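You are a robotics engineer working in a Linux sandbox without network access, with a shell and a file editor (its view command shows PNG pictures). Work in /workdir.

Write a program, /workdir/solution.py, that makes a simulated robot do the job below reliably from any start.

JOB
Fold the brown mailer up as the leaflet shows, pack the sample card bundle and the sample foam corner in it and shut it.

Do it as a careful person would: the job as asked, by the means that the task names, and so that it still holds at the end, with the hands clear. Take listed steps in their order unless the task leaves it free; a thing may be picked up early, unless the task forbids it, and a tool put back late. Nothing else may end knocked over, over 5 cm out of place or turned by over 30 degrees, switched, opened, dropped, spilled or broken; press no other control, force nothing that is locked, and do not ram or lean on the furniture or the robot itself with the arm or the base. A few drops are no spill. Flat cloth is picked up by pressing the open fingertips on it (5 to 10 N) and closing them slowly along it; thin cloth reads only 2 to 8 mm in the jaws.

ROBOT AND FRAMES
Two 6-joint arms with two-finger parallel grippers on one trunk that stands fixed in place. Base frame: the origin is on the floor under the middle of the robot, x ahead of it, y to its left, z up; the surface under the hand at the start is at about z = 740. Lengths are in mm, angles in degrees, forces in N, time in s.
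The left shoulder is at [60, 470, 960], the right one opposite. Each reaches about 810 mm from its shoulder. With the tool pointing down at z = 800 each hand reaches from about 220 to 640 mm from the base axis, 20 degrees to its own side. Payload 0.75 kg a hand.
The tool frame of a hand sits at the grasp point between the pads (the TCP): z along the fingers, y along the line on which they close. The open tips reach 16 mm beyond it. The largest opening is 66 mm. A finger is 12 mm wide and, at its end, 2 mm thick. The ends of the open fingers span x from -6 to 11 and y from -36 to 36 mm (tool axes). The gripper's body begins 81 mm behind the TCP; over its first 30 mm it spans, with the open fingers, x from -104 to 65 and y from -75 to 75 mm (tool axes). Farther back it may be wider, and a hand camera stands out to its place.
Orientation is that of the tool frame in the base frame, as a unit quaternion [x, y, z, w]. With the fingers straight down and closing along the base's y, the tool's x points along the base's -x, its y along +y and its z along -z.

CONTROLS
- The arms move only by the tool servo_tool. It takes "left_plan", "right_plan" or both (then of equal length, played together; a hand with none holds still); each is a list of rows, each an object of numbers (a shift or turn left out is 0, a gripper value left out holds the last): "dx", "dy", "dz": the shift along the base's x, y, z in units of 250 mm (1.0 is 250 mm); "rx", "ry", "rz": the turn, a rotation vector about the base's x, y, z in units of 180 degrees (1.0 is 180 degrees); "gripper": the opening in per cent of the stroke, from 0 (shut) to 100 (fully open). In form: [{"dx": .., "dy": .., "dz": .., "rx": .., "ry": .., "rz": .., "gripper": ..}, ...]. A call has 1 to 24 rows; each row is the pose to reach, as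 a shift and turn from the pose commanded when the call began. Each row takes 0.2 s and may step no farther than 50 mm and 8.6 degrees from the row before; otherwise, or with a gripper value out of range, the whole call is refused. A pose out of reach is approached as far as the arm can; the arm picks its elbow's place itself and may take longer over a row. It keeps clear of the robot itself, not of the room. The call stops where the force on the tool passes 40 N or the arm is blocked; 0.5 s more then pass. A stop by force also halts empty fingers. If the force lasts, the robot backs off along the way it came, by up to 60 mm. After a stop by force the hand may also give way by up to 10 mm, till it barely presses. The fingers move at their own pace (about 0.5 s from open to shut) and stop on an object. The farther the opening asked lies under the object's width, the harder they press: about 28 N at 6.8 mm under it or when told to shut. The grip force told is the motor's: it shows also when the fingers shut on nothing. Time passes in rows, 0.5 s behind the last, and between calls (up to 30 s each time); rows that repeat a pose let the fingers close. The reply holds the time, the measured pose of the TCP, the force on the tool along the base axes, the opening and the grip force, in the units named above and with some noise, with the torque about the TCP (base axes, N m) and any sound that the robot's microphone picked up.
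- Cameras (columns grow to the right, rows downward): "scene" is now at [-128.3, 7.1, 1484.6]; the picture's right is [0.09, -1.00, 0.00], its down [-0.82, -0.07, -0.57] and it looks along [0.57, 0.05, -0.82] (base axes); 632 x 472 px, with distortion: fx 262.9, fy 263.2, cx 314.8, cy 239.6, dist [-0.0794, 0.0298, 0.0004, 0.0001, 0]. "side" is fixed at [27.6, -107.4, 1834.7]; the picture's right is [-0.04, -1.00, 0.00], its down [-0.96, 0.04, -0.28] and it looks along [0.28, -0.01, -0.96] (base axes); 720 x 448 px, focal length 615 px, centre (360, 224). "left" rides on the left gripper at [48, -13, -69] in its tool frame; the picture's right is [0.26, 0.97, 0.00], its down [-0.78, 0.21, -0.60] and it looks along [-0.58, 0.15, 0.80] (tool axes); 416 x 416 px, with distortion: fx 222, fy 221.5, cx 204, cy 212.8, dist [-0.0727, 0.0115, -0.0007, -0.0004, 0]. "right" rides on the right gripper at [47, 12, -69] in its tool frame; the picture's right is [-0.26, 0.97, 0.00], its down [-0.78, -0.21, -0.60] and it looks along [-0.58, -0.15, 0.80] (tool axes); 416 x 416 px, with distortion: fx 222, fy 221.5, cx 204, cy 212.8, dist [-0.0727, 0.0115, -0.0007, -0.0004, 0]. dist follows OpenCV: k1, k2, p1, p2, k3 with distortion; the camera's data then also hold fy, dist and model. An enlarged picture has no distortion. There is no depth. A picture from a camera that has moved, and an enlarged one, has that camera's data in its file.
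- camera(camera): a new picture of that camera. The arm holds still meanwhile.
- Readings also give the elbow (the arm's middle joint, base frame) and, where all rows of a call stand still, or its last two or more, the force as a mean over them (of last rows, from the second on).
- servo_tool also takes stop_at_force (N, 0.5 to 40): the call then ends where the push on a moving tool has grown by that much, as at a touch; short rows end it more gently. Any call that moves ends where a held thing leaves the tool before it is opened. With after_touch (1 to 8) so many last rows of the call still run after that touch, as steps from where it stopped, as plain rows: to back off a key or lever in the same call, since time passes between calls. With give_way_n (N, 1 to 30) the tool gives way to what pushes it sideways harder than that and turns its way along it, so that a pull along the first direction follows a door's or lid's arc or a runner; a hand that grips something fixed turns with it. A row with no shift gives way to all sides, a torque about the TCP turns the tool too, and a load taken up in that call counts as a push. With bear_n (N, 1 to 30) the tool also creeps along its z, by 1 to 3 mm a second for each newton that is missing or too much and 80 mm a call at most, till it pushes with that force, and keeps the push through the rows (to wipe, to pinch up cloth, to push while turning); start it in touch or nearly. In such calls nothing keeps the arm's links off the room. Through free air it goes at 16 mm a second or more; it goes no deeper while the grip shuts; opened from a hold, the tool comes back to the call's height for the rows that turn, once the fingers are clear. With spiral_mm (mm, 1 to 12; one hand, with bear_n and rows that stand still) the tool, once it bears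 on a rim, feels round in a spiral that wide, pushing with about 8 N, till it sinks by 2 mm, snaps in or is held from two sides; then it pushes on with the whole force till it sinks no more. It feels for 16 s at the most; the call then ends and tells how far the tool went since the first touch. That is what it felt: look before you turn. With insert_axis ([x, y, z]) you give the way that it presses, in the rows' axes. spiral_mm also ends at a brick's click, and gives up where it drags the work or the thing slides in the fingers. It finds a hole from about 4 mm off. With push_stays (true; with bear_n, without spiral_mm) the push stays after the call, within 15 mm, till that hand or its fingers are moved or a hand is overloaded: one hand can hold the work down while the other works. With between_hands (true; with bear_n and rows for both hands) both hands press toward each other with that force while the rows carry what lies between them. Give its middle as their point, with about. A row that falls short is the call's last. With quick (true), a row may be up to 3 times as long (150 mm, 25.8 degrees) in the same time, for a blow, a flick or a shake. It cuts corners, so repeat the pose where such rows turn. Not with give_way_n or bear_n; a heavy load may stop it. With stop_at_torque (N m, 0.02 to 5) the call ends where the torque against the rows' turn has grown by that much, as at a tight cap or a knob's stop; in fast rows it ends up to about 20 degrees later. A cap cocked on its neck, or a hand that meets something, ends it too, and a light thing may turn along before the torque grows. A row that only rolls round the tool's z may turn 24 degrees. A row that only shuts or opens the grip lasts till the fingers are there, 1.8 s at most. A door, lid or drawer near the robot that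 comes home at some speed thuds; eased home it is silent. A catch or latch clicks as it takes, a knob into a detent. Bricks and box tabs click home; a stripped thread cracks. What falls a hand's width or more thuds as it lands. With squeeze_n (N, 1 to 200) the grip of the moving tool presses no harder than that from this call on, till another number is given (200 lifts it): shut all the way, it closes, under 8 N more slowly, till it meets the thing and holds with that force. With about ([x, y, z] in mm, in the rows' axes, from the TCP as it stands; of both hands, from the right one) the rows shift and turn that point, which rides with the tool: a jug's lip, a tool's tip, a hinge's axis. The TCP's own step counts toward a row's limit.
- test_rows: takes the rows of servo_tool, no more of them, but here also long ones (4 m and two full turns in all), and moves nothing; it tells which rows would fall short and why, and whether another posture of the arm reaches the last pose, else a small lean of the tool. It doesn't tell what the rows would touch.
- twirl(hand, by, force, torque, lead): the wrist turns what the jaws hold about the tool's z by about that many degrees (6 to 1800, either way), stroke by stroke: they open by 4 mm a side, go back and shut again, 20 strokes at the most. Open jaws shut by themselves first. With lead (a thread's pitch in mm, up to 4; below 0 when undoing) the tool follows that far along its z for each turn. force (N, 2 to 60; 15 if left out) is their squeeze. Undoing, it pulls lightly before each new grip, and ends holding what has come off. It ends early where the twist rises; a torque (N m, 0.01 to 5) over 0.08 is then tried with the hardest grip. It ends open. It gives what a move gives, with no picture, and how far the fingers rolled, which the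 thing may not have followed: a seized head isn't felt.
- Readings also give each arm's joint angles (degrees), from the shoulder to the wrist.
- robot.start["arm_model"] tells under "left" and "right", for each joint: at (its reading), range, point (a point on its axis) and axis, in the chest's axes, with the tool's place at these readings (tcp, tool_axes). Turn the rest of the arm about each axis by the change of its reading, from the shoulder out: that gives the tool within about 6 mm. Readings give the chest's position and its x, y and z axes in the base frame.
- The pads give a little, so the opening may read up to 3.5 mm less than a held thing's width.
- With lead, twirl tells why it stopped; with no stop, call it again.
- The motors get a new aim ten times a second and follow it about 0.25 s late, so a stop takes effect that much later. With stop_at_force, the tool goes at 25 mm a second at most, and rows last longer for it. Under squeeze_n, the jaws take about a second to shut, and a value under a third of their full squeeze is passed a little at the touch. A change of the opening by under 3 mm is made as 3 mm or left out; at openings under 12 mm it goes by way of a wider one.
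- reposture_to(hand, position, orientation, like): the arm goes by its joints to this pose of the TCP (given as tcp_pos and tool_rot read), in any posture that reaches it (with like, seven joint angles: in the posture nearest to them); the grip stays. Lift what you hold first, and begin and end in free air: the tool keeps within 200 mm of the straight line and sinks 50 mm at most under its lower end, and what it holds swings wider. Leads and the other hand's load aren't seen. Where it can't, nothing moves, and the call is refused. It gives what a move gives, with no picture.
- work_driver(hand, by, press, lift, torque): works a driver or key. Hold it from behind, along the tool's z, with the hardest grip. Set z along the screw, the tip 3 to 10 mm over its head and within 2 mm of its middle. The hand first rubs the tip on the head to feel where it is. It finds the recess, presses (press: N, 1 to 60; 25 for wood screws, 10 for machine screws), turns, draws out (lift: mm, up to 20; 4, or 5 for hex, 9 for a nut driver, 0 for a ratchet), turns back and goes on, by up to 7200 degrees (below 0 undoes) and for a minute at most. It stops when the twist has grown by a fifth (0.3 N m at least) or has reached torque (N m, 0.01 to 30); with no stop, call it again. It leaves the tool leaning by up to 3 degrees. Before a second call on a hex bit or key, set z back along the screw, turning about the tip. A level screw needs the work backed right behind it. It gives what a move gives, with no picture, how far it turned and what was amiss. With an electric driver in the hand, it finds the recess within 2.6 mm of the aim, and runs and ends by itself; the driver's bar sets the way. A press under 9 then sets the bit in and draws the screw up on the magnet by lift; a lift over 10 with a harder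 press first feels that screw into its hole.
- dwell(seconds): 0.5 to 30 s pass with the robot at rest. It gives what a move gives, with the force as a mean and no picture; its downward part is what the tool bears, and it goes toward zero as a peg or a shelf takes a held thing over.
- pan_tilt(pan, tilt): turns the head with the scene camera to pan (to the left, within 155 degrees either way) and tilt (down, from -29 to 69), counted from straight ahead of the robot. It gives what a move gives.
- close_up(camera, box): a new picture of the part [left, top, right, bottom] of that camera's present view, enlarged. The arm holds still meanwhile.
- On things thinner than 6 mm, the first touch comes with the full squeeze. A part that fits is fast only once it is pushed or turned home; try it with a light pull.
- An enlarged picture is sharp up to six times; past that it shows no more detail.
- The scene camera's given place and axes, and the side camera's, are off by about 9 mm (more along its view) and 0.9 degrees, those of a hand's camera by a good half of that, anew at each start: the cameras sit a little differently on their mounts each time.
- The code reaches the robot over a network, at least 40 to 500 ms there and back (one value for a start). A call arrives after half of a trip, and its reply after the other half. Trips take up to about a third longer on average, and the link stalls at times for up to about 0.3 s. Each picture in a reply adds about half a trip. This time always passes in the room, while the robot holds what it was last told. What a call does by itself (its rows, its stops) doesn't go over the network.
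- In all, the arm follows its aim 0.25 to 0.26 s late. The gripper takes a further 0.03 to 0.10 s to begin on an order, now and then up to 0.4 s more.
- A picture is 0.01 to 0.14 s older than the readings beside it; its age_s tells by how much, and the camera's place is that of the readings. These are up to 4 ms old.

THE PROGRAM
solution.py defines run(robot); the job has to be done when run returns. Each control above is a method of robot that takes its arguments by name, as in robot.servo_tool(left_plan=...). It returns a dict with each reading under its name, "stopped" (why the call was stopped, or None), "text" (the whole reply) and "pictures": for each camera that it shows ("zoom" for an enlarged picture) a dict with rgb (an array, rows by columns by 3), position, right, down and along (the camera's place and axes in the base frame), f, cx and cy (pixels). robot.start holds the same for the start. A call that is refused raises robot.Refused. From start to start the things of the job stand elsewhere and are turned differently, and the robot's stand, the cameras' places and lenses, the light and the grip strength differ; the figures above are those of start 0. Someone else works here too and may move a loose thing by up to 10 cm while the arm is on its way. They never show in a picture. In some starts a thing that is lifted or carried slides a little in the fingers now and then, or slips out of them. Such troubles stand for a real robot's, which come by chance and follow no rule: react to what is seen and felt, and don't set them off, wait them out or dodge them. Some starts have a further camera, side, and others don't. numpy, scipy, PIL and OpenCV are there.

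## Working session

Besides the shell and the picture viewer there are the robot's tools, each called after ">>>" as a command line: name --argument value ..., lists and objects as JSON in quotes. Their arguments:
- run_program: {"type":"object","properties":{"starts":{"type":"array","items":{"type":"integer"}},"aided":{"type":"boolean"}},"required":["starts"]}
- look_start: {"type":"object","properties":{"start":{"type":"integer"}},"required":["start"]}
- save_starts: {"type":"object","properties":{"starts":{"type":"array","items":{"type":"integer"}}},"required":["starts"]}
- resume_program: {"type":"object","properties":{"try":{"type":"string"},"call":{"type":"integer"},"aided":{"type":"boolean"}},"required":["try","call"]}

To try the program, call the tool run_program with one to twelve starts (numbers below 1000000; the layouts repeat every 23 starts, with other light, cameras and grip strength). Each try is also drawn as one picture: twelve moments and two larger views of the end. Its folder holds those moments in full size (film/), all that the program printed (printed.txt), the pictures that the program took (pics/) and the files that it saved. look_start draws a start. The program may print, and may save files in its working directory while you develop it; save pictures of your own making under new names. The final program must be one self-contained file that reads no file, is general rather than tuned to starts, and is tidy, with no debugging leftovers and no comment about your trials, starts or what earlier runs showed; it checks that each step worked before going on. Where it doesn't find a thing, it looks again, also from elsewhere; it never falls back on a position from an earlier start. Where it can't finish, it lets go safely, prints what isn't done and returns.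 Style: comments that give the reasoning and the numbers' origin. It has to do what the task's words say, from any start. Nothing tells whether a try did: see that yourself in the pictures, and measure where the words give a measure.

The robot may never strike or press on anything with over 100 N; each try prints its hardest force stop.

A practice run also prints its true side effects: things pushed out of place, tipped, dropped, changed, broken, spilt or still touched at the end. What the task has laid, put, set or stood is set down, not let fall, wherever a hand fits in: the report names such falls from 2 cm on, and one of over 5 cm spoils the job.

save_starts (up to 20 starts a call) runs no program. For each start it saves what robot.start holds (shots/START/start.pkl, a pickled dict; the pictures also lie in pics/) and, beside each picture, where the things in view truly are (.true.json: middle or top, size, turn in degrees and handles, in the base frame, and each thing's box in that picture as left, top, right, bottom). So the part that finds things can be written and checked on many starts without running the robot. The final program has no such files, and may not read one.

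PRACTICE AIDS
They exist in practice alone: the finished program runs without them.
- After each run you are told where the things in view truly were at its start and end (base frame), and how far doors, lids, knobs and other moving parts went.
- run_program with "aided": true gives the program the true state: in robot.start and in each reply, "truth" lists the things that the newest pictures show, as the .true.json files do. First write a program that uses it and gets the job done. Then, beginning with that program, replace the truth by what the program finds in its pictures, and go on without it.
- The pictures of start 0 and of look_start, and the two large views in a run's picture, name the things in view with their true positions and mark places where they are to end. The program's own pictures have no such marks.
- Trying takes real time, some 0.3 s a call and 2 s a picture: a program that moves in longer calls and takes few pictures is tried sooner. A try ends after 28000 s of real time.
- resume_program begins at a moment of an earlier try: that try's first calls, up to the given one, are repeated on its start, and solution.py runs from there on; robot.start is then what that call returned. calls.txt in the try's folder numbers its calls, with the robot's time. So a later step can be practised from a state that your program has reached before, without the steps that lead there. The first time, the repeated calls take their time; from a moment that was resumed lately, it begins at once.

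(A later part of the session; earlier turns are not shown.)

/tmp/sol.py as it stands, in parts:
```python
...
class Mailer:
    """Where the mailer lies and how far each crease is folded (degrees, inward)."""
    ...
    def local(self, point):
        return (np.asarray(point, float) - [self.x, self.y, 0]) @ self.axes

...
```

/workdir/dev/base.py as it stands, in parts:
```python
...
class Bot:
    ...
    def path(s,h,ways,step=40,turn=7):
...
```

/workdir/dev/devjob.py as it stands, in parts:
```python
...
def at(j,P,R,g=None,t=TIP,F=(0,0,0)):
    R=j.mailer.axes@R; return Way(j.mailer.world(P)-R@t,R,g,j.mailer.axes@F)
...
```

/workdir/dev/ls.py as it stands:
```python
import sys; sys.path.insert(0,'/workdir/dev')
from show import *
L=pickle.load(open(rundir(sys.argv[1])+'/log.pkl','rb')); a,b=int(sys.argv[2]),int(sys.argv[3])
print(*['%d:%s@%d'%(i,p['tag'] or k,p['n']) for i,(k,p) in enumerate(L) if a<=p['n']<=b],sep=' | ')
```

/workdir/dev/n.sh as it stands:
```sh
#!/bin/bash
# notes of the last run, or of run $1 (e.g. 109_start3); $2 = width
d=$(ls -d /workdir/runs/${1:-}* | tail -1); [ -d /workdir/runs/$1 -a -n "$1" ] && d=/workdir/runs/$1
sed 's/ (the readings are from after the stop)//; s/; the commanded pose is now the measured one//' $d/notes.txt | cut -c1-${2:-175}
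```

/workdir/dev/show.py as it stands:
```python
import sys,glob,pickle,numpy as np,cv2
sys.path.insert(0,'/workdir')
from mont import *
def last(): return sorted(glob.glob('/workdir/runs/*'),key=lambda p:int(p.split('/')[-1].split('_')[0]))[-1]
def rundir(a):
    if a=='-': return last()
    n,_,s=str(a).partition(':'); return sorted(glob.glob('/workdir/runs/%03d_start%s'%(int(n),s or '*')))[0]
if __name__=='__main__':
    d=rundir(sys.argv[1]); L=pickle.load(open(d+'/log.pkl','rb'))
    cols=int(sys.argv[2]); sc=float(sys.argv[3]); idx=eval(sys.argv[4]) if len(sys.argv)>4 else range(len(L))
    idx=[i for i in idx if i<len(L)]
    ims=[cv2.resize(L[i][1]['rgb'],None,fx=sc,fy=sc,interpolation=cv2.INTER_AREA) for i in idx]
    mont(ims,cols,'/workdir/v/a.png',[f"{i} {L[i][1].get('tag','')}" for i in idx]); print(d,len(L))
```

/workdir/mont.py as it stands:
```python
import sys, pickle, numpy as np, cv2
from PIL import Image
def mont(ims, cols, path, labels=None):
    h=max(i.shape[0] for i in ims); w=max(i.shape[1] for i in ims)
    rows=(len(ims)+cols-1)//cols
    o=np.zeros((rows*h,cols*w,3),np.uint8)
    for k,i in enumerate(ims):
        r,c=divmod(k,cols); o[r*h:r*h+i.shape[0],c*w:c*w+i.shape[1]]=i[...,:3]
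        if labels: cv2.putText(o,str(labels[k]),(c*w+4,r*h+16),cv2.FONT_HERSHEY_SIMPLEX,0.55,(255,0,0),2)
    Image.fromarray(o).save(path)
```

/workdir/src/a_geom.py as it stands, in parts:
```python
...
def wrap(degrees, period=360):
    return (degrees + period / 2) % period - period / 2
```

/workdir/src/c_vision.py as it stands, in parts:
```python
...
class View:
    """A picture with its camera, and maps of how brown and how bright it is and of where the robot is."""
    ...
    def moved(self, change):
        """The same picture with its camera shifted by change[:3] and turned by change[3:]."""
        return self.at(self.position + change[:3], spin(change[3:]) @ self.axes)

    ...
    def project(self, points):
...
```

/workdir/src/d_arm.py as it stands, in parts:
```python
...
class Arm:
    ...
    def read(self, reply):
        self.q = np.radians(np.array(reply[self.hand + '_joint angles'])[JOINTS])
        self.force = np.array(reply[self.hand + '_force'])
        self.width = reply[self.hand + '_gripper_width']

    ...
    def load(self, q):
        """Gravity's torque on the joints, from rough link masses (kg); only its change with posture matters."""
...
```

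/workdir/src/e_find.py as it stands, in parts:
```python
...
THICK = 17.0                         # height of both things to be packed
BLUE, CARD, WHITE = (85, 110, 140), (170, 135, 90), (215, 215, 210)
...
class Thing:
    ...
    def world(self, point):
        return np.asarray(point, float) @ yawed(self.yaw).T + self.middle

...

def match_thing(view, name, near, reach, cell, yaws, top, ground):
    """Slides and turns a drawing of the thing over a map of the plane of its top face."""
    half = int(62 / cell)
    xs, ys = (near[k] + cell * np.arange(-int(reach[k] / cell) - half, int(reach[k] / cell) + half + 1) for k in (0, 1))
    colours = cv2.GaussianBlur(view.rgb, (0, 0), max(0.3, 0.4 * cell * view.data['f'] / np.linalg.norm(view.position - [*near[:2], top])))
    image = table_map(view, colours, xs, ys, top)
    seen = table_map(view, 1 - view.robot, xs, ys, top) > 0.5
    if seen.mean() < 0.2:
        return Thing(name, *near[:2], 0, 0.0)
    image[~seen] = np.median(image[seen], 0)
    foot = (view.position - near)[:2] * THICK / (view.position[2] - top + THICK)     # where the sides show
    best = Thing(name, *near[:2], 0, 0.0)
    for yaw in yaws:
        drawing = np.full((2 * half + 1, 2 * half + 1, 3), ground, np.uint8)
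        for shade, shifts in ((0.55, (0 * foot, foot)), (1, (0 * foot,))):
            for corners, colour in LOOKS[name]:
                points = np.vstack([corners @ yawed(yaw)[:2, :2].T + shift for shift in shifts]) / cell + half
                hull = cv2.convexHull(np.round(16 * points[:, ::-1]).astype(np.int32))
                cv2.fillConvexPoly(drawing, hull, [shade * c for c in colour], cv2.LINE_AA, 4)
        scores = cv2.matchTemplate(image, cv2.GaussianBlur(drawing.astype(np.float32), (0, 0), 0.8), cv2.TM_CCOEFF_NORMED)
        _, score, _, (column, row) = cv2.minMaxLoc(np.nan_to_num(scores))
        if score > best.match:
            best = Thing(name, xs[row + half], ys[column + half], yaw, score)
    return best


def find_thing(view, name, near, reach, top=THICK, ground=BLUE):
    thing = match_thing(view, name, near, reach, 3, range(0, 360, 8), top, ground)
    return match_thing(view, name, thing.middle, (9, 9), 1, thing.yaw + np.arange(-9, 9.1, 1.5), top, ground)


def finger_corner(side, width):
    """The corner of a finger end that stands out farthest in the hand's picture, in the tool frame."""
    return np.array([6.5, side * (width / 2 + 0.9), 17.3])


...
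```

```bash
cd /workdir; dev/n.sh 109_start17 220 | tail -42; python3 dev/ls.py 109_start17 95 140
```

```text
#436 look 385 9 -92 (+4 -1 +0 t0)  
CK right 436
  under l[-158,1,17] w40 F[0,0,1] r[45,1,5] w0 F[-2,1,30] | li=30 lw=15 ri=86 [382,11,-92,0] 
  raised l[-134,5,42] w47 F[-3,0,-2] r[45,1,5] w0 F[-3,0,30] | lo=26 lw=15 ri=86 [382,10,-92,0] 
  raised l[-112,3,56] w61 F[-3,0,-2] r[45,1,5] w0 F[-3,2,29] | lo=42 lw=15 ri=86 [382,10,-92,0] 
  raised l[-90,3,71] w66 F[-5,0,-4] r[45,1,5] w0 F[-2,1,31] | li=8 lo=69 lt=-6 lw=15 ri=86 [382,10,-92,0] 
  roll 60 l[-83,11,56] w44 F[-3,-1,2] r[44,2,6] w0 F[-2,1,31] | li=108 lo=81 lt=10 ri=86 [382,10,-92,0] 
  roll 89 l[-87,12,47] w14 F[3,3,10] r[44,2,6] w0 F[-2,1,28] | lbe=90 li=134 lo=90 lt=27 ri=86 [382,10,-92,0] 
  over l[-92,10,43] w8 F[0,1,8] r[-99,-39,82] w0 F[2,-1,1] | flap=0 lbe=90 lfe=90 li=121 lo=90 lt=58 ri=86 [380,11,-92,1]  c[-427, -27, 8] yaw-116 t0 f[312, -24, 8] yaw-54 t0
HEARD 474 click, click
  eased l[-93,10,41] w9.0 F[1,4,5] r[-99,-39,73] w0.0 F[-1,-1,32] g9 | 90.1 82.2 98.2 foot u86.9 z0.2 b89 f89 [381,12,-91,0]
  opened l[-89,13,50] w20.0 F[1,1,-1] r[-99,-40,73] w0.0 F[-1,-2,34] g0 | 90.2 82.7 97.6 foot u86.8 z0.1 b89 f89 [381,12,-91,0]
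#485 look 385 10 -91 (+4 -1 +0 t0) lw=19/18 
#486 look 385 10 -91 (+4 -1 +0 t0) lw=18/18 ~ lt=0/82 lo=0/90 li=22/98
#487 look 385 10 -91 (+4 -1 +0 t0) lw=18/18 ~ lt=39/82 lo=50/90 li=71/98
#488 look 385 9 -91 (+4 -2 +0 t0) lw=18/18 ~ lt=2/82 lo=50/90 li=64/98
    misfits 2.33 108.79 37.3 38.78
#496 look 383 13 -91 (+3 -1 -0 t0)  
CK left 496
    drag (-75, -24, 65) (75, -24, 65)
#506 look 342 9 -90 (+3 -1 +0 t0)  
#507 look 342 9 -90 (+3 -1 +0 t0)  
    load card bundle 7.24
    pick card bundle [-2. -2.  0.] 0.0 0.83
    gripped 49.3 [-424.5   29.8    2.4]
#518 look 342 9 -90 (+3 -1 +0 t0)  
  over l[-26,0,80] w49 F[-2,-1,0] | li=85 lt=95 ri=85 rt=95 [339,10,-90,0]  c[-27, -2, 86] yaw180 t1 f[312, 8, 8] yaw-56 t0
    down 49.3 [-27.4   1.    5.7]
    inspected [53.  5.  0.] 91.99 0.33
#531 look 344 6 -90 (+4 -1 +0 t0)  
    inspected [49.   5.9  0. ] 94.94 0.36
#543 look 343 6 -90 (+3 -1 +0 t0)  
    inspected [48.   6.9  0. ] 96.44 0.33
#555 look 344 6 -90 (+4 -1 +0 t0)  
    inspected [47.  7.  0.] 91.95 0.34
#567 look 344 6 -90 (+4 -1 +0 t0)  
    inspected [47.  6.  0.] 96.44 0.33
#579 look 344 6 -90 (+4 -1 +0 t0)  
    inspected [47.   8.9  0. ] 96.44 0.35
#591 look 343 6 -90 (+3 -1 +0 t0)  
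    inspected [48.  7.  0.] 91.94 0.35
FAILED the card bundle is not in the boxTraceback (most recent call last):
  File "/workdir/dev/ls.py", line 3, in <module>
    L=pickle.load(open(rundir(sys.argv[1])+'/log.pkl','rb')); a,b=int(sys.argv[2]),int(sys.argv[3])
                       ~~~~~~^^^^^^^^^^^^^
  File "/workdir/dev/show.py", line 7, in rundir
    n,_,s=str(a).partition(':'); return sorted(glob.glob('/workdir/runs/%03d_start%s'%(int(n),s or '*')))[0]
                                                                                       ~~~^^^
ValueError: invalid literal for int() with base 10: '109_start17'
```

```bash
cd /workdir; python3 dev/ls.py 109:17 95 200 | tail -50; cat dev/show.py
```

```text
33:look:front@97 | 34:look:front@114 | 35:look:left wing@134 | 36:scene_zoom@138 | 37:under@143 | 38:hooked@145 | 39:in@153 | 40:70@155 | 41:over@157 | 42:look:back@164 | 43:look:@174 | 44:look:@184 | 45:look:left inner@198
import sys,glob,pickle,numpy as np,cv2
sys.path.insert(0,'/workdir')
from mont import *
def last(): return sorted(glob.glob('/workdir/runs/*'),key=lambda p:int(p.split('/')[-1].split('_')[0]))[-1]
def rundir(a):
    if a=='-': return last()
    n,_,s=str(a).partition(':'); return sorted(glob.glob('/workdir/runs/%03d_start%s'%(int(n),s or '*')))[0]
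if __name__=='__main__':
    d=rundir(sys.argv[1]); L=pickle.load(open(d+'/log.pkl','rb'))
    cols=int(sys.argv[2]); sc=float(sys.argv[3]); idx=eval(sys.argv[4]) if len(sys.argv)>4 else range(len(L))
    idx=[i for i in idx if i<len(L)]
    ims=[cv2.resize(L[i][1]['rgb'],None,fx=sc,fy=sc,interpolation=cv2.INTER_AREA) for i in idx]
    mont(ims,cols,'/workdir/v/a.png',[f"{i} {L[i][1].get('tag','')}" for i in idx]); print(d,len(L))
```

```bash
cd /workdir; python3 dev/ls.py 109:17 496 600
```

```text
119:look:@496 | 120:look:@506 | 121:look:@507 | 122:scene_zoom@508 | 123:scene_zoom@509 | 124:left@512 | 125:look:@518 | 126:over@520 | 127:left@526 | 128:look:@531 | 129:scene_zoom@532 | 130:scene_zoom@533 | 131:left@538 | 132:look:@543 | 133:scene_zoom@544 | 134:scene_zoom@545 | 135:left@550 | 136:look:@555 | 137:scene_zoom@556 | 138:scene_zoom@557 | 139:left@562 | 140:look:@567 | 141:scene_zoom@568 | 142:scene_zoom@569 | 143:left@574 | 144:look:@579 | 145:scene_zoom@580 | 146:scene_zoom@581 | 147:left@586 | 148:look:@591 | 149:scene_zoom@592 | 150:scene_zoom@593 | 151:left@598
```

```bash
cd /workdir; python3 dev/show.py 109:17 3 1.0 "[124,127,131,128,129,130]"
```

```text
/workdir/runs/109_start17 152
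```

View /workdir/v/a.png

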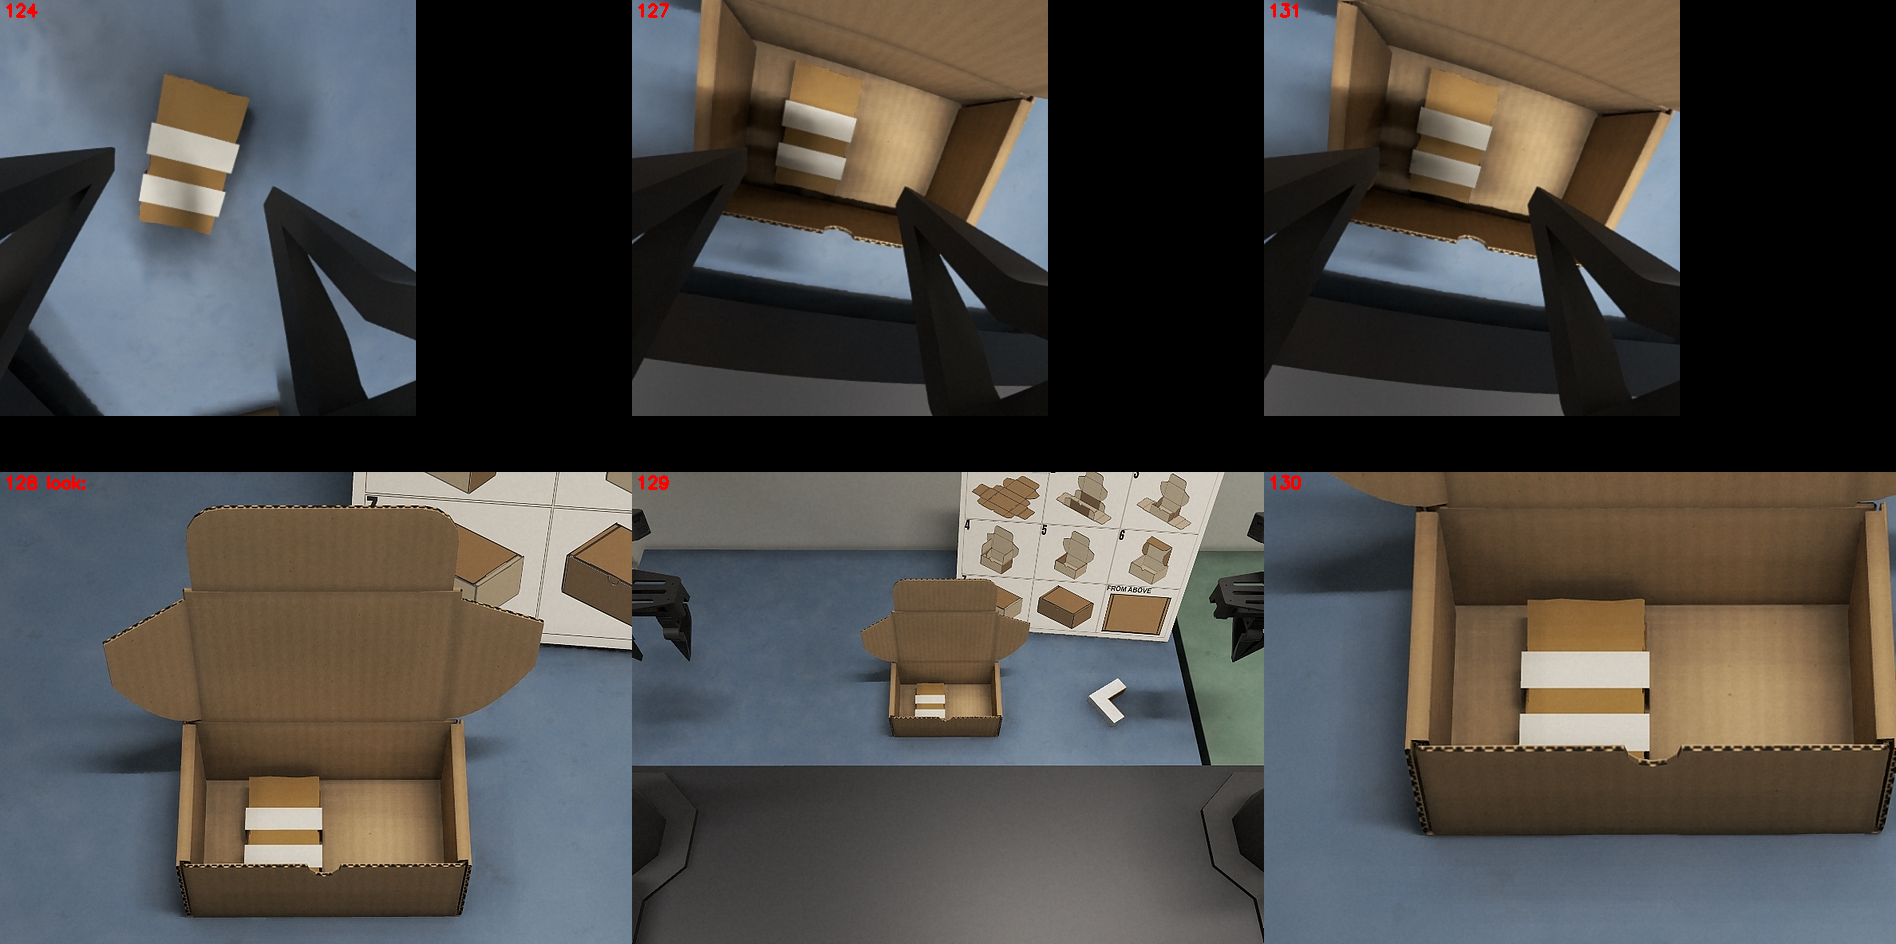

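```bash
cd /workdir; cat dev/go.py; cat dev/lib.py | head -150
```

```text
from devjob import *
from coll import *
import traceback
def go(robot,ck=None,first=None,last=None,cheat=True,notes=True,setup=None):
    if ck: ck='/workdir/runs/%s/ck_%s.pkl'%tuple(ck.split(':'))
    j=begin(robot,Job,ck); D=getattr(j,'dry',0); j.cheat=cheat
    out=sys.stdout
    if not D: sys.stdout=open('notes.txt','w',buffering=1)
    if not notes: j.note=lambda t:0; j.foot=lambda h,t:0
    if D:
        st=int(os.environ.get('ST',12)); watch(j,os.environ.get('PAN','') or False)
        L=glob.glob('/workdir/runs/084_start%d/log.pkl'%st)
        if L: p=[p for k,p in pickle.load(open(L[0],'rb')) if p['tag']=='all'][0]; v=View(p).moved(p['scene_error'])
        else: v=View(pickle.load(open('/workdir/shots/%d/start.pkl'%st,'rb'))['pictures']['scene'])
        v=View(v.data,white_balance(v)).at(v.position,v.axes); m0=search_mailer(v,Mailer(350,0,0),range(0,360,4),260)
        j.room=Room(v,m0); T={n:find_thing(v,n,np.array([450,0,0]),(230,540)) for n in PACKING}
        if not ck: j.mailer=m0
        j.confirm=lambda:0; j.look_among=lambda o,m:(j.look(o[0]),o[0])[1]; j.is_shut=lambda:True; j.find=lambda n:T[n]; j.hand_view=lambda h:0; j.holds=lambda n:True; j.say=lambda *a:(a[0] in('park','load')) and say(j,*a)
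        import lib; lib.find_thing=lambda v,n,*a:T[n]
        sd=j.set_down
        def set_down(t,*a): T[t.name]=t; return sd(t,*a)
        j.set_down=set_down
    if setup: setup(j)
    S=[(n,f) for n,_,f in j.steps()]; names=[n for n,_ in S]
    if ck and not first: first=names[names.index(ck.split('ck_')[1][:-4])+1]
    try:
        for n,f in S[names.index(first or 'cal'):names.index(last or 'shut')+1]:
            f(); check(j,n)
            if D: print('==',n)
            if n=='shut': print('DONE',file=out)
    except Failed as e: print('FAILED',e); print('FAILED',e,file=out); D or j.back_off()
    except Exception: traceback.print_exc(file=out)
    finally: sys.stdout=out; end(j)
    return j
def guard(j):
    f=j.fold_front_ear
    def g(h):
        f(h); v=tf(j,'front',(0,-70,30),100); print('   front after ear',v,tf.__globals__['fs'](tfolds(j.robot.truth)))
        if v<74 or tfolds(j.robot.truth).get(h+' front ear',90)<60: raise Failed('front %.0f'%v)
    if not getattr(j,'dry',0): j.fold_front_ear=g
import glob,pickle,sys,time
for _f in sorted(glob.glob('/workdir/src/*.py')): exec(compile(open(_f).read(),_f,'exec'))
np.set_printoptions(precision=1,suppress=True,linewidth=200)
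```

```bash
cd /workdir; cat dev/devjob.py
```

```text
from lib import *
import os
SHORT={'front wall':'front','back wall':'back','lid':'lid','tuck flap':'flap'}
for _h in HANDS: SHORT.update({_h+' outer wall':_h+' outer',_h+' wall top':_h+' top',_h+' inner wall':_h+' inner',_h+' front ear':_h+' front ear',_h+' back ear':_h+' back ear',_h+' lid wing':_h+' wing'})
def tfolds(truth): return {SHORT[t['name'][13:]]:t['now'] for t in truth or [] if 'now' in t}
def tpose(truth):
    for t in truth or []:
        if t['name']=='brown mailer': return t['centre'][:2]+[t['yaw'],t['tilt']]
    return []
def ab(n): return ''.join(w[0] for w in n.split()) if ' ' in n else n
def fs(f,lim=1.5): return ' '.join('%s=%.0f'%(ab(k),v) for k,v in sorted(f.items()) if abs(v)>lim)
class Rec:
    def __init__(s,robot): s.robot=robot; s.start=robot.start; s.log=[]; s.n=0; s.truth=None; s.job=None; s.tag=''; s.Refused=robot.Refused
    def __getattr__(s,name):
        f=getattr(s.robot,name)
        def call(**kw):
            r=f(**kw); s.n+=1
            if r.get('stopped'): print('STOP',s.n,r['stopped'])
            if 'sound' in r.get('text','').lower() or 'click' in r.get('text','').lower(): print('HEARD',s.n,r.get('heard','?'+r['text'][-80:]))
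            for c,p in (r.get('pictures') or {}).items():
                if name not in('camera','close_up'): continue
                s.truth=r.get('truth'); p=dict(p); p['truth']=s.truth; p['tag']=s.tag; p['n']=s.n; p['state']={k:v for k,v in s.job.reply.items() if k not in('pictures','text','truth','arm_model')}
                j=s.job; p['scene_error']=j.scene_error; p['gains']=j.gains; p['mailer']=j.mailer and (j.mailer.x,j.mailer.y,j.mailer.yaw,dict(j.mailer.folds)); p['errors']={h:j.arm[h].errors for h in HANDS}; p['guess']=s.__dict__.get('guess'); p['mounts']={h:(j.arm[h].mount.position,j.arm[h].mount.axes,j.arm[h].pose()) for h in HANDS if hasattr(j.arm[h],'mount')}
                s.log.append((kw.get('camera')+('_zoom' if c=='zoom' else ''),p))
            return r
        return call
def begin(robot,cls,ck=None):
    rec=Rec(robot)
    if ck:
        d=pickle.load(open(ck,'rb')); j=object.__new__(cls); j.gains=(1,1,1); j.clicks=0; j.stopped=''; j.patience=np.inf; j.order=list(HANDS); j.__dict__.update(d['job']); j.robot=rec; rec.n=d['n']; j.reply=d['reply']; [(a.__dict__.setdefault('synced',True),a.__dict__.setdefault('trail',[])) for a in j.arm.values()]
    else: j=cls(rec)
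    rec.job=j; return j
def check(j,name):
    if getattr(j,'dry',0): return
    d={k:v for k,v in j.__dict__.items() if k not in('robot','reply') and not callable(v)}
    o=d['overview'].at(d['overview'].position,d['overview'].axes); d['overview']=o
    for v in [o]+[a.mount for a in j.arm.values() if hasattr(a,'mount')]:
        for k in ('rgb','bright','brown','robot'): v.__dict__.pop(k,None)
        v.data={k:x for k,x in v.data.items() if k!='rgb'}
    pickle.dump(dict(job=d,n=j.robot.n,reply={k:v for k,v in j.reply.items() if k!='pictures'}),open('ck_%s.pkl'%name,'wb')); isinstance(name,str) and print('CK',name,j.robot.n)
def end(j): pickle.dump(j.robot.log,open('log.pkl','wb'))
def peek(j,tag,P=None,rad=150):
    j.robot.tag=tag
    if P is None: v=j.mailer_view(j.mailer)
    else: v=j.close_up(j.mailer.world(np.array(P)+rad*np.array([[1,0,0],[-1,0,0],[0,1,0],[0,-1,0]])))
    j.robot.tag=''; f=tfolds(j.robot.truth); print(tag,'|',fs(f),tpose(j.robot.truth)); return v,f
def tip(j,h,t=TIP): p,R=j.arm[h].pose(); return j.mailer.local(p+R@t)
def rep(j,h,tag='',t=TIP):
    a=j.arm[h]; p,R=a.pose(a.wanted); print(tag,h[0],'want',j.mailer.local(p+R@t),'at',tip(j,h,t),'F',a.force@j.mailer.axes)
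def at(j,P,R,g=None,t=TIP,F=(0,0,0)):
    R=j.mailer.axes@R; return Way(j.mailer.world(P)-R@t,R,g,j.mailer.axes@F)
class Dry:
    start=None; Refused=Exception
    def dwell(s,**k): return s.job.reply
def dry(j):
    def play(commands,**o):
        for h,p in commands.items():
            a=j.arm[h]; a.command=p[-1][0]; a.q=a.command+a.lag(a.command,0)
            for q,g in p:
                if g is not None: a.opening=a.width=g
            P,R=a.pose(); z=min((P+R@(TIP+[0,s*a.opening/2,0]))[2] for s in(-1,1)); a.force=np.array([0,0,3*max(0,2-z)])
        return True
    for a in j.arm.values(): a.lag_terms=a.lag_terms*0; a.learn=lambda k:0; a.lead=lambda q,p:0*q
    def reposture(h,p,R,bend=1):
        a=j.arm[h]; q=a.posture(p,R,bend)
        if q is None: raise Failed('reposture %s'%p)
        j.play({h:[(x,None) for x in np.linspace(a.q,q,20)]}); a.wanted=q; a.push=np.zeros(3); a.trim=np.zeros(3); a.synced=True
    j.reposture=reposture
    j.play=play; j.close_up=lambda *a,**k:None; j.picture=lambda *a,**k:None; j.mailer_view=lambda *a,**k:None
    j.fit_mailer=lambda v,g,*a,**k:(g,300,1.0); j.robot.robot.job=j; j.dry=True
_begin=begin
def begin(robot,cls,ck=None):
    if isinstance(robot,Dry) and not ck:
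        robot.start=pickle.load(open('/workdir/shots/12/start.pkl','rb')); j=_begin(robot,cls); j.mailer=Mailer(*eval(os.environ.get('M','387,130,-88')))
        for h,a in j.arm.items(): a.q=a.wanted=a.command=a.solve(REST[h],DOWN,a.q); a.synced=True
        j.prepare=lambda:None
    else: j=_begin(robot,cls,ck)
    if isinstance(robot,Dry): dry(j)
    return j

def trace(j):
    move=j.move; j.robot.moves=[]
    def wrapped(ways,**o):
        q0={h:j.arm[h].q for h in ways}; ok=move(ways,**o)
        for h in ways:
            a=j.arm[h]; p,R,pts,ax=a.chain(a.q)
            j.robot.moves.append(dict(h=h,q=a.q,q0=q0[h],qc=a.command,want=a.wanted,s=a.heading,g=a.load(a.q),F=a.force,T=np.array(j.reply.get(h+'_wrist_torque',[0,0,0])),free=o.get('free',True),J=np.r_[np.cross(ax,p-pts).T,ax.T],R=R,tag=j.robot.tag,n=j.robot.n))
        return ok
    j.move=wrapped
def end(j):
    pickle.dump(j.robot.log,open('log.pkl','wb')); pickle.dump(j.robot.__dict__.get('moves',[]),open('moves.pkl','wb'))
def tf(j,n=None,P=(0,-60,30),r=110):
    j.close_up(j.mailer.world(np.array(P)+r*np.array([[1,0,0],[-1,0,0],[0,1,0],[0,-1,0]]))); f=tfolds(j.robot.truth)
    return f.get(n,np.nan) if n else fs(f)
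def hover(j,h,w,tol=0.8):
    a=j.arm[h]; off=np.zeros(3)
    for k in range(4):
        j.move({h:[Way(w.p+off,w.R,w.opening)]},free=k==0); e=w.p-a.pose()[0]
        if np.abs(e[:2]).max()<tol: break
        off=off+e*[1,1,0]
    return j.mailer.axes.T@off
def relook(j,tag='look'):
    v,f=peek(j,tag); j.mailer=j.fit_mailer(v,j.mailer.but(f))[0]
def wait(j,s): j.take(j.robot.dwell(seconds=s))
def note(j,tag):
    j.robot.tag=tag; j.close_up(j.mailer.world(np.array([[230,0,0],[-230,0,0],[0,200,100],[0,-120,0]]))); j.robot.tag=''
    if getattr(j,'dry',0): return
    s=' '.join('%s%s w%.0f F%s'%(h[0],np.round(j.where(h)).astype(int).tolist(),j.arm[h].width,np.round(j.arm[h].force@j.mailer.axes).astype(int).tolist()) for h in HANDS if j.where(h)[2]<170).replace(', ',',')
    f=tfolds(j.robot.truth); f={k:v for k,v in f.items() if abs(v-j.mailer.folds[k])>4}
    print(' ',tag,s,'|',fs(f,-1),str(tpose(j.robot.truth)).replace('.0','').replace(' ',''),things(j) if tag in('over','pushed') else '')
Hands.note=note
def relook(j,tag='look',dryf=None):
    if getattr(j,'dry',0): j.mailer=j.mailer.but(dryf); return
    j.robot.tag=tag; v=j.mailer_view(j.mailer); j.robot.tag=''; f=tfolds(j.robot.truth); m,c,s=j.fit_mailer(v,j.mailer.but(f),slack=14); j.mailer=m
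    print(tag,'|',fs(f),tpose(j.robot.truth),'fit %.0f %.0f %.1f n%d %.2f'%(m.x,m.y,m.yaw,c,s))
def fold(j,**f):
    j.mailer=j.mailer.but({k.replace('_',' '):v for k,v in f.items()})

def need(j,name,lo,hi=999):
    if getattr(j,'dry',0): return
    v=tfolds(j.robot.truth).get(name)
    if v is not None and not lo<=v<=hi: raise Failed('%s=%.0f'%(name,v))

def resync(j):
    if getattr(j,'dry',0):
        for a in j.arm.values(): a.synced=True
        return
    L=pickle.load(open('/workdir/runs/051_start12/ck_ri.pkl','rb'))['job']['arm']
    for h in HANDS: j.arm[h].lag_terms=L[h].lag_terms; j.arm[h].lag_doubt=L[h].lag_doubt; j.reposture(h,REST[h],DOWN)
def foot(j,h,tag):
    j.robot.tag=tag; j.close_up(j.mailer.world(np.array([[150,0,0],[-150,0,0],[0,100,100],[0,-80,0]]))); j.robot.tag=''
    if getattr(j,'dry',0): return
    f=tfolds(j.robot.truth); o,t,i=[f.get(h+' '+n,np.nan) for n in('outer','top','inner')]; a=np.radians(np.cumsum([o,t,i])); L=np.array([63.1,6.8,65.3])
    s=' '.join('%s%s w%.1f F%s'%(k[0],np.round(j.where(k)).astype(int).tolist(),j.arm[k].width,np.round(j.arm[k].force@j.mailer.axes).astype(int).tolist()) for k in HANDS).replace(', ',',')
    print(' ',tag,s,'g%.0f'%j.reply[h+'_grip_force'],'| %.1f %.1f %.1f foot u%.1f z%.1f'%(o,t,i,93.2+L@np.cos(a),1.5+L@np.sin(a)),'b%.0f f%.0f'%(f.get('back',np.nan),f.get('front',np.nan)),str(tpose(j.robot.truth)).replace('.0','').replace(' ',''))
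Hands.foot=foot

def say(j,*a): print('   ',*[np.round(x,2) if isinstance(x,(float,np.floating)) else x for x in a])
Arms.say=say
def things(j):
    out=''
    for t in j.robot.truth or []:
        if t['name'].startswith('sample'): out+=' %s%s yaw%.0f t%.0f'%(t['name'][7],np.round(j.mailer.local(np.array(t['centre'])-TABLE)).astype(int).tolist(),wrap(t['yaw']-j.mailer.yaw),t.get('tilt',0))
    return out
_look=Cell.look
def devlook(j,expected=None,measure=()):
    if getattr(j,'dry',0): j.mailer=j.mailer.but(expected); return
    j.robot.tag='look:'+','.join(measure); g=j.mailer.but(expected); j.robot.guess=(g.x,g.y,g.yaw,dict(g.folds)); v=_look(j,expected,measure); j.robot.tag=''
    f=tfolds(j.robot.truth); m=j.mailer; tp=tpose(j.robot.truth)
    s=' '.join('%s=%.0f/%.0f'%(ab(k),m.folds[k],f.get(k,np.nan)) for k in measure)
    bad=' '.join('%s=%.0f/%.0f'%(ab(k),m.folds[k],f[k]) for k in f if k not in measure and abs(f[k]-m.folds[k])>9)
    print('#%d look %.0f %.0f %.0f'%(j.robot.n,m.x,m.y,m.yaw),'(%+.0f %+.0f %+.0f t%.0f)'%(m.x-tp[0],m.y-tp[1],wrap(m.yaw-tp[2]),tp[3]) if tp else '',s,bad and '~ '+bad)
    if getattr(j,'cheat',0): j.mailer=m.but({k:f[k] for k in measure if k in f})
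    check(j,j.robot.n)
    return v
Cell.look=devlook
```

```bash
cd /workdir; cat > dev/t60.py <<'E'
import sys; sys.path.insert(0,'/workdir/dev')
from devjob import *
out=[]
for d in sorted(glob.glob('/workdir/runs/*')):
    if int(d.split('/')[-1][:3])<80: continue
    try: L=pickle.load(open(d+'/log.pkl','rb'))
    except Exception: continue
    for i,(k,p) in enumerate(L):
        if k in HANDS and p.get('mounts') and k in p['mounts'] and p['mailer']:
            ts=[t for t in p['truth'] or [] if t['name'].startswith('sample')]
            pos,ax,(P,R)=p['mounts'][k]
            for t in ts:
                if np.linalg.norm((np.array(t['centre'])-TABLE-P)[:2])<90: out.append((d.split('/')[-1],i,k,p,t))
pickle.dump(out,open('/workdir/v/handpics.pkl','wb'))
for d,i,k,p,t in out: print(d,i,k,t['name'],np.round(Mailer(*p['mailer']).local(np.array(t['centre'])-TABLE)))
E
python3 dev/t60.py
```

```text
086_start12 4 left sample card bundle [-395.   61.    8.]
087_start17 29 right sample foam corner [333. 230.   8.]
087_start17 32 right sample foam corner [333. 230.   8.]
087_start17 35 right sample foam corner [333. 230.   8.]
087_start17 38 right sample foam corner [333. 230.   8.]
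087_start2 27 left sample card bundle [-312.  127.    8.]
087_start5 27 left sample card bundle [-345.  182.    8.]
102_start2 5 left sample card bundle [-433.   40.    8.]
102_start2 7 left sample card bundle [-23.  -1.  11.]
102_start2 12 right sample foam corner [321. -14.   9.]
102_start2 16 right sample foam corner [317. -33.   8.]
102_start2 18 right sample card bundle [-41.   1.  11.]
102_start2 18 right sample foam corner [ 39. -16.  11.]
103_start5 27 left sample card bundle [-344.  182.    8.]
106_start5 28 left sample card bundle [-344.  182.    8.]
106_start5 126 left sample card bundle [-418.   23.    8.]
108_start3 28 left sample card bundle [-97. 356.   8.]
109_start17 124 left sample card bundle [-427.   29.    8.]
109_start17 127 left sample card bundle [-26.  -1.  11.]
109_start17 131 left sample card bundle [-29.  -3.  11.]
109_start17 135 left sample card bundle [-29.  -2.  11.]
109_start17 139 left sample card bundle [-29.  -3.  11.]
109_start17 143 left sample card bundle [-29.  -3.  11.]
109_start17 147 left sample card bundle [-29.  -3.  11.]
109_start17 151 left sample card bundle [-29.  -2.  11.]
109_start3 28 left sample card bundle [-96. 355.   8.]
109_start4 28 left sample card bundle [-166.  286.    8.]
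109_start4 33 right sample foam corner [ 375. -116.    8.]
109_start9 28 left sample card bundle [-356. -124.    8.]
```

```bash
cd /workdir; cat > dev/t61.py <<'E'
import sys; sys.path.insert(0,'/workdir/dev')
from devjob import *
import lib, inspect
src=open('/workdir/src/e_find.py').read()
a=src.index('def match_thing'); b=src.index('def finger_corner')
code=src[a:b].replace("cv2.matchTemplate(image, cv2.GaussianBlur(drawing.astype(np.float32), (0, 0), 0.8),","cv2.matchTemplate(feat(image), feat(cv2.GaussianBlur(drawing.astype(np.float32), (0, 0), 0.8)),")
exec(code,lib.__dict__)
out=pickle.load(open('/workdir/v/handpics.pkl','rb'))
def mk(w):
    if w is None: return lambda x:x
    def f(x):
        s=x.sum(2)+60; return np.dstack([(x[...,0]-x[...,2])/s,w*np.log(s)]).astype(np.float32)
    return f
W=[None,0,0.05,0.1,0.2]
seen=set()
for d,i,k,p,t in out:
    if (d[4:],t['name'],round(t['centre'][0]/5)) in seen: continue
    seen.add((d[4:],t['name'],round(t['centre'][0]/5)))
    pos,ax,(P,R)=p['mounts'][k]; v=View(p).at(P+R@pos,R@ax); M=Mailer(*p['mailer']); c=np.array(t['centre'])-TABLE; n=t['name'][7:]
    box=c[2]>10; s=''
    for w in W:
        lib.feat=mk(w)
        th=lib.find_thing(v,n,M.world([0,0,0]),(66,66),THICK+BOARD,CARD) if box else lib.find_thing(v,n,c*[1,1,0]+[8,-6,0],(30,30))
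        o='foam corner' if n=='card bundle' else 'card bundle'
        f=lib.find_thing(v,o,M.world([0,0,0]),(66,66),THICK+BOARD,CARD) if box else lib.find_thing(v,n,c*[1,1,0]+[0,130,0],(30,30))
        s+=' | %.2f %3.0f %3.0f %3.0f f%.2f'%(th.match,*(th.middle-c)[:2],wrap(th.yaw-t['yaw'],180),f.match)
    print(d,i,n[0],int(box),s)
E
python3 dev/t61.py
```

```text
086_start12 4 c 0  | 0.82   4  -4   1 f0.20 | 0.86   4  -3  -2 f0.30 | 0.85   4  -3  -2 f0.22 | 0.85   4  -3  -2 f0.25 | 0.83   3  -4  -1 f0.11
087_start17 29 f 0  | 0.54   1  -1  -1 f0.26 | 0.83   1   0  -2 f0.57 | 0.79   1   0  -2 f0.29 | 0.71   1   0  -2 f0.13 | 0.59   1  -1  -1 f0.13
087_start2 27 c 0  | 0.82   3  -2   0 f0.00 | 0.89   3  -2   0 f0.00 | 0.89   3  -2   0 f0.00 | 0.88   3  -2   0 f0.00 | 0.86   3  -2   0 f0.00
087_start5 27 c 0  | 0.68  -1  12   1 f0.16 | 0.93  -4   0   2 f0.33 | 0.93  -4   0   2 f0.27 | 0.91  -4   0   2 f0.17 | 0.86  -4   0   2 f0.11
102_start2 5 c 0  | 0.80   3  -2   0 f0.12 | 0.94   2  -2   0 f0.13 | 0.94   2  -2   0 f0.11 | 0.93   2  -2   0 f0.08 | 0.90   3  -2   0 f0.10
102_start2 7 c 1  | 0.54   4  -1  -1 f0.49 | 0.90   3  -1  -0 f0.51 | 0.88   3  -1  -0 f0.45 | 0.82   3  -1  -0 f0.41 | 0.68   3  -1  -0 f0.37
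102_start2 12 f 0  | 0.52   3   1  -0 f0.47 | 0.67   8  -1 -74 f0.25 | 0.65   7  -1 -77 f0.22 | 0.59   6  -2 -78 f0.12 | 0.53   2   1  -0 f0.24
102_start2 16 f 0  | 0.66   1   1   0 f0.39 | 0.81   0   1   0 f0.65 | 0.77   0   1   0 f0.31 | 0.71   0   1   0 f0.08 | 0.63   0   1   0 f0.16
102_start2 18 f 1  | 0.72   5   1  -1 f0.40 | 0.83   4  -0   0 f0.69 | 0.81   4  -0   0 f0.68 | 0.78   4  -0   0 f0.63 | 0.70   4  -0   0 f0.52
106_start5 126 c 0  | 0.86  -5  -1   1 f0.15 | 0.93  -5  -1   1 f0.30 | 0.93  -5  -1   1 f0.27 | 0.93  -5  -1   1 f0.21 | 0.91  -5  -1   1 f0.13
108_start3 28 c 0  | 0.88  -6  -2  -1 f0.27 | 0.94  -6  -3  -1 f0.36 | 0.93  -6  -3  -1 f0.33 | 0.93  -6  -3  -1 f0.28 | 0.92  -6  -3  -1 f0.20
109_start17 124 c 0  | 0.83   1  -3   0 f0.15 | 0.95   1  -3   0 f0.37 | 0.94   1  -3   0 f0.29 | 0.94   1  -3   0 f0.20 | 0.92   1  -3   0 f0.11
109_start17 127 c 1  | 0.33   6 -79 -88 f0.51 | 0.91   2  -2   1 f0.40 | 0.88   2  -2   1 f0.37 | 0.80   2  -2   2 f0.34 | 0.63   2  -1   1 f0.32
109_start4 28 c 0  | 0.74   1   0   0 f0.21 | 0.93   2  -1  -1 f0.21 | 0.92   2  -1  -1 f0.17 | 0.91   2  -1  -1 f0.12 | 0.87   2  -1  -1 f0.08
109_start4 33 f 0  | 0.72  -1   0  -0 f0.37 | 0.76  -1  -1  -0 f0.39 | 0.74  -1  -1  -0 f0.34 | 0.70  -1  -1  -0 f0.31 | 0.64  -1   0  -0 f0.30
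109_start9 28 c 0  | 0.90   0   0   0 f0.54 | 0.93   0  -1   0 f0.18 | 0.93   0  -1   0 f0.18 | 0.93   0  -1   0 f0.17 | 0.92   0  -1   0 f0.45
```

```bash
cd /workdir; cat > dev/t62.py <<'E'
import sys; sys.path.insert(0,'/workdir/dev')
from devjob import *
import lib, json
from multiprocessing import Pool
src=open('/workdir/src/e_find.py').read()
a=src.index('def match_thing'); b=src.index('def finger_corner')
code=src[a:b].replace("cv2.matchTemplate(image, cv2.GaussianBlur(drawing.astype(np.float32), (0, 0), 0.8),","cv2.matchTemplate(feat(image), feat(cv2.GaussianBlur(drawing.astype(np.float32), (0, 0), 0.8)),")
exec(code,lib.__dict__)
def mk(w):
    if w is None: return lambda x:x
    def f(x):
        s=x.sum(2)+60; return np.dstack([(x[...,0]-x[...,2])/s,w*np.log(s)]).astype(np.float32)
    return f
W=[None,0.05,0.1]
jobs=[]; seen=set()
for d in sorted(glob.glob('/workdir/runs/*')):
    if int(d.split('/')[-1][:3])<84: continue
    try: L=pickle.load(open(d+'/log.pkl','rb'))
    except Exception: continue
    for i,(k,p) in enumerate(L):
        if k=='scene_zoom' and p['f']<420 and p['tag'] in('','all') and p['mailer']:
            ts=[t for t in p['truth'] or [] if t['name'].startswith('sample')]
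            key=(d.split('_')[-1],tuple(round(t['centre'][0]/9) for t in ts),round(p['mailer'][3]['back']/40))
            if key in seen or not ts: continue
            seen.add(key); jobs.append((d.split('/')[-1],i,p,ts))
def one(a):
    d,i,p,ts=a; v=View(p,p.get('gains',(1,1,1))).moved(p['scene_error']); out=[]
    for t in ts:
        c=np.array(t['centre'])-TABLE; n=t['name'][7:]; s=''
        for w in W:
            lib.feat=mk(w); th=lib.find_thing(v,n,np.array([450,0,0]),(230,540))
            v2=v.at(v.position,v.axes); v2.rgb=v.rgb.copy(); px=v.project(c); m=np.zeros(v.rgb.shape[:2],np.uint8); cv2.circle(m,tuple(np.int32(px)),int(62*v.data['f']/np.linalg.norm(v.position-c)),1,-1); v2.rgb[m>0]=BLUE
            f=lib.find_thing(v2,n,np.array([450,0,0]),(230,540))
            s+=' | %.2f %4.0f %4.0f %3.0f f%.2f'%(th.match,*(th.middle-c)[:2],wrap(th.yaw-t['yaw'],180),f.match)
        out.append('%s %d %s %d %s'%(d,i,n[0],c[2],s))
    return out
cv2.setNumThreads(1)
print(len(jobs))
with Pool(4) as P:
    for o in P.imap(one,jobs): print(*o,sep='\n')
E
nproc; time python3 dev/t62.py
```

```text
2
0
real	0m1.060s
user	0m0.887s
sys	0m0.347s
```

```bash
cd /workdir; python3 - <<'E'
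import pickle
L=pickle.load(open('runs/109_start17/log.pkl','rb'))
print([(i,round(p['f']),p['tag']) for i,(k,p) in enumerate(L) if k=='scene_zoom' and p['tag']==''])
E
```

```text
[(2, 934, ''), (24, 934, ''), (26, 469, ''), (27, 1949, ''), (28, 469, ''), (29, 1985, ''), (36, 773, ''), (47, 923, ''), (52, 918, ''), (57, 1876, ''), (59, 923, ''), (64, 1876, ''), (67, 906, ''), (72, 906, ''), (78, 919, ''), (102, 919, ''), (104, 919, ''), (118, 919, ''), (122, 469, ''), (123, 1949, ''), (129, 469, ''), (130, 2040, ''), (133, 469, ''), (134, 2040, ''), (137, 469, ''), (138, 2040, ''), (141, 469, ''), (142, 2040, ''), (145, 469, ''), (146, 2040, ''), (149, 469, ''), (150, 2040, '')]
```

```bash
cd /workdir; sed -i "s/p\['f'\]<420 and p\['tag'\] in('','all')/p['f']<560 and p['tag'] in('','all')/" dev/t62.py; time python3 dev/t62.py
```

```text
19
086_start12 2 c 8  | 0.94    6    0  -0 f0.52 | 0.96    7    0  -0 f0.70 | 0.96    7    0  -0 f0.63
086_start12 2 f 8  | 0.86    2   -2   2 f0.62 | 0.70  148  -75 -78 f0.70 | 0.65 -123  634 -18 f0.65
087_start17 25 c 8  | 0.93    4    1   0 f0.43 | 0.96    4    1   0 f0.73 | 0.96    4    1   0 f0.66
087_start17 25 f 8  | 0.90    5    0  -1 f0.61 | 0.89    5   -2  -1 f0.75 | 0.85    5   -1  -1 f0.63
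087_start2 25 c 8  | 0.95    5    1  -0 f0.37 | 0.96    6    1  -1 f0.75 | 0.95    6    1  -1 f0.65
087_start2 25 f 8  | 0.88    5    0   0 f0.61 | 0.80    4   -1   2 f0.76 | 0.77    4   -1   0 f0.65
087_start2 28 c 8  | 0.92    6    1   0 f0.48 | 0.96    6    2  -1 f0.75 | 0.96    6    2  -1 f0.66
087_start2 28 f 8  | 0.88    5    0   0 f0.61 | 0.81    5   -1   2 f0.76 | 0.77    5   -1   2 f0.65
087_start5 25 c 8  | 0.94   -1    1   0 f0.52 | 0.95   -1    1   2 f0.70 | 0.95   -1    1   2 f0.57
087_start5 25 f 8  | 0.94    8    0   1 f0.61 | 0.96    9    0   1 f0.71 | 0.93    9    0   1 f0.62
102_start2 3 c 8  | 0.92    6    1   0 f0.45 | 0.96    6    2  -1 f0.75 | 0.96    6    2  -1 f0.66
102_start2 3 f 8  | 0.88    5    0   0 f0.61 | 0.82    3   -1   0 f0.71 | 0.79    4   -1   0 f0.63
102_start2 10 c 11  | 0.67    7    1   0 f0.52 | 0.75  345 -432 -30 f0.75 | 0.66  212 -388  67 f0.66
102_start2 10 f 8  | 0.88    5    0   0 f0.61 | 0.82    3   -1   0 f0.71 | 0.79    4   -1   0 f0.57
102_start2 14 c 11  | 0.67    7    1   0 f0.52 | 0.75  345 -432 -30 f0.75 | 0.65  212 -387  67 f0.65
102_start2 14 f 8  | 0.87    4    1   2 f0.61 | 0.86    5   -1   2 f0.71 | 0.81    5    0   2 f0.58
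103_start5 28 c 8  | 0.94   -2    0   1 f0.50 | 0.96   -3    0  -0 f0.70 | 0.95   -3    0  -0 f0.57
103_start5 28 f 8  | 0.94    7    1   1 f0.62 | 0.96    9    0   1 f0.71 | 0.93    8    0   1 f0.68
106_start5 124 c 8  | 0.94   -2    0   1 f0.50 | 0.96   -2    1   1 f0.70 | 0.95   -2    1   1 f0.56
106_start5 124 f 8  | 0.94    7    1   1 f0.62 | 0.95    9    0   1 f0.71 | 0.92    9    0   1 f0.69
108_start3 26 c 8  | 0.93   -4   -1  -1 f0.48 | 0.95   -4   -1  -1 f0.62 | 0.94   -4   -1  -1 f0.59
108_start3 26 f 8  | 0.80   -4    0  -1 f0.61 | 0.95   -3   -1  -0 f0.72 | 0.89   -3   -1  -1 f0.71
108_start3 29 c 8  | 0.94   -4   -2   0 f0.47 | 0.95   -3   -2  -2 f0.58 | 0.95   -4   -2  -2 f0.59
108_start3 29 f 8  | 0.81   -4    0  -1 f0.61 | 0.91   -2   -2   1 f0.72 | 0.87   -3   -1   0 f0.69
109_start17 122 c 8  | 0.93    4    0   0 f0.46 | 0.96    4    0   0 f0.74 | 0.96    4    0   0 f0.67
109_start17 122 f 8  | 0.90    3   -1  -1 f0.58 | 0.89    4   -3  -1 f0.69 | 0.85    4   -2  -1 f0.63
109_start17 129 c 11  | 0.68    7   -1  -0 f0.47 | 0.73  245 -272  57 f0.73 | 0.67  245 -272  57 f0.67
109_start17 129 f 8  | 0.90    3   -1  -1 f0.54 | 0.89    4   -3  -1 f0.69 | 0.86    4   -2  -1 f0.28
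109_start4 26 c 8  | 0.95    1    1  -1 f0.49 | 0.95    1    2  -0 f0.76 | 0.94    1    2  -0 f0.70
109_start4 26 f 8  | 0.93    5    0  -0 f0.60 | 0.95    6   -1  -0 f0.74 | 0.91    6   -1  -0 f0.63
109_start4 29 c 8  | 0.93    2    2   0 f0.49 | 0.93    2    2  -1 f0.76 | 0.93    2    2  -1 f0.70
109_start4 29 f 8  | 0.93    5    0  -0 f0.60 | 0.95    6   -1  -0 f0.75 | 0.91    6   -1  -0 f0.70
109_start4 34 c 8  | 0.93    2    2   0 f0.45 | 0.93    2    2  -1 f0.76 | 0.93    2    2  -1 f0.70
109_start4 34 f 8  | 0.87    5    0   1 f0.60 | 0.88    5   -3   0 f0.74 | 0.84    5   -2  -0 f0.70
109_start9 26 c 8  | 0.91    1    2   2 f0.50 | 0.93    2    1   2 f0.54 | 0.93    2    1   2 f0.59
109_start9 26 f 8  | 0.90    5    0   0 f0.56 | 0.67  136  -92  45 f0.67 | 0.63  267  408 -14 f0.63
109_start9 29 c 8  | 0.85    1    0   0 f0.50 | 0.85    1    1  -1 f0.54 | 0.84    1    1  -1 f0.59
109_start9 29 f 8  | 0.90    5    0   0 f0.54 | 0.66  136  -91  43 f0.66 | 0.63  267  408 -14 f0.63
real	0m48.899s
user	1m35.438s
sys	0m0.455s
```

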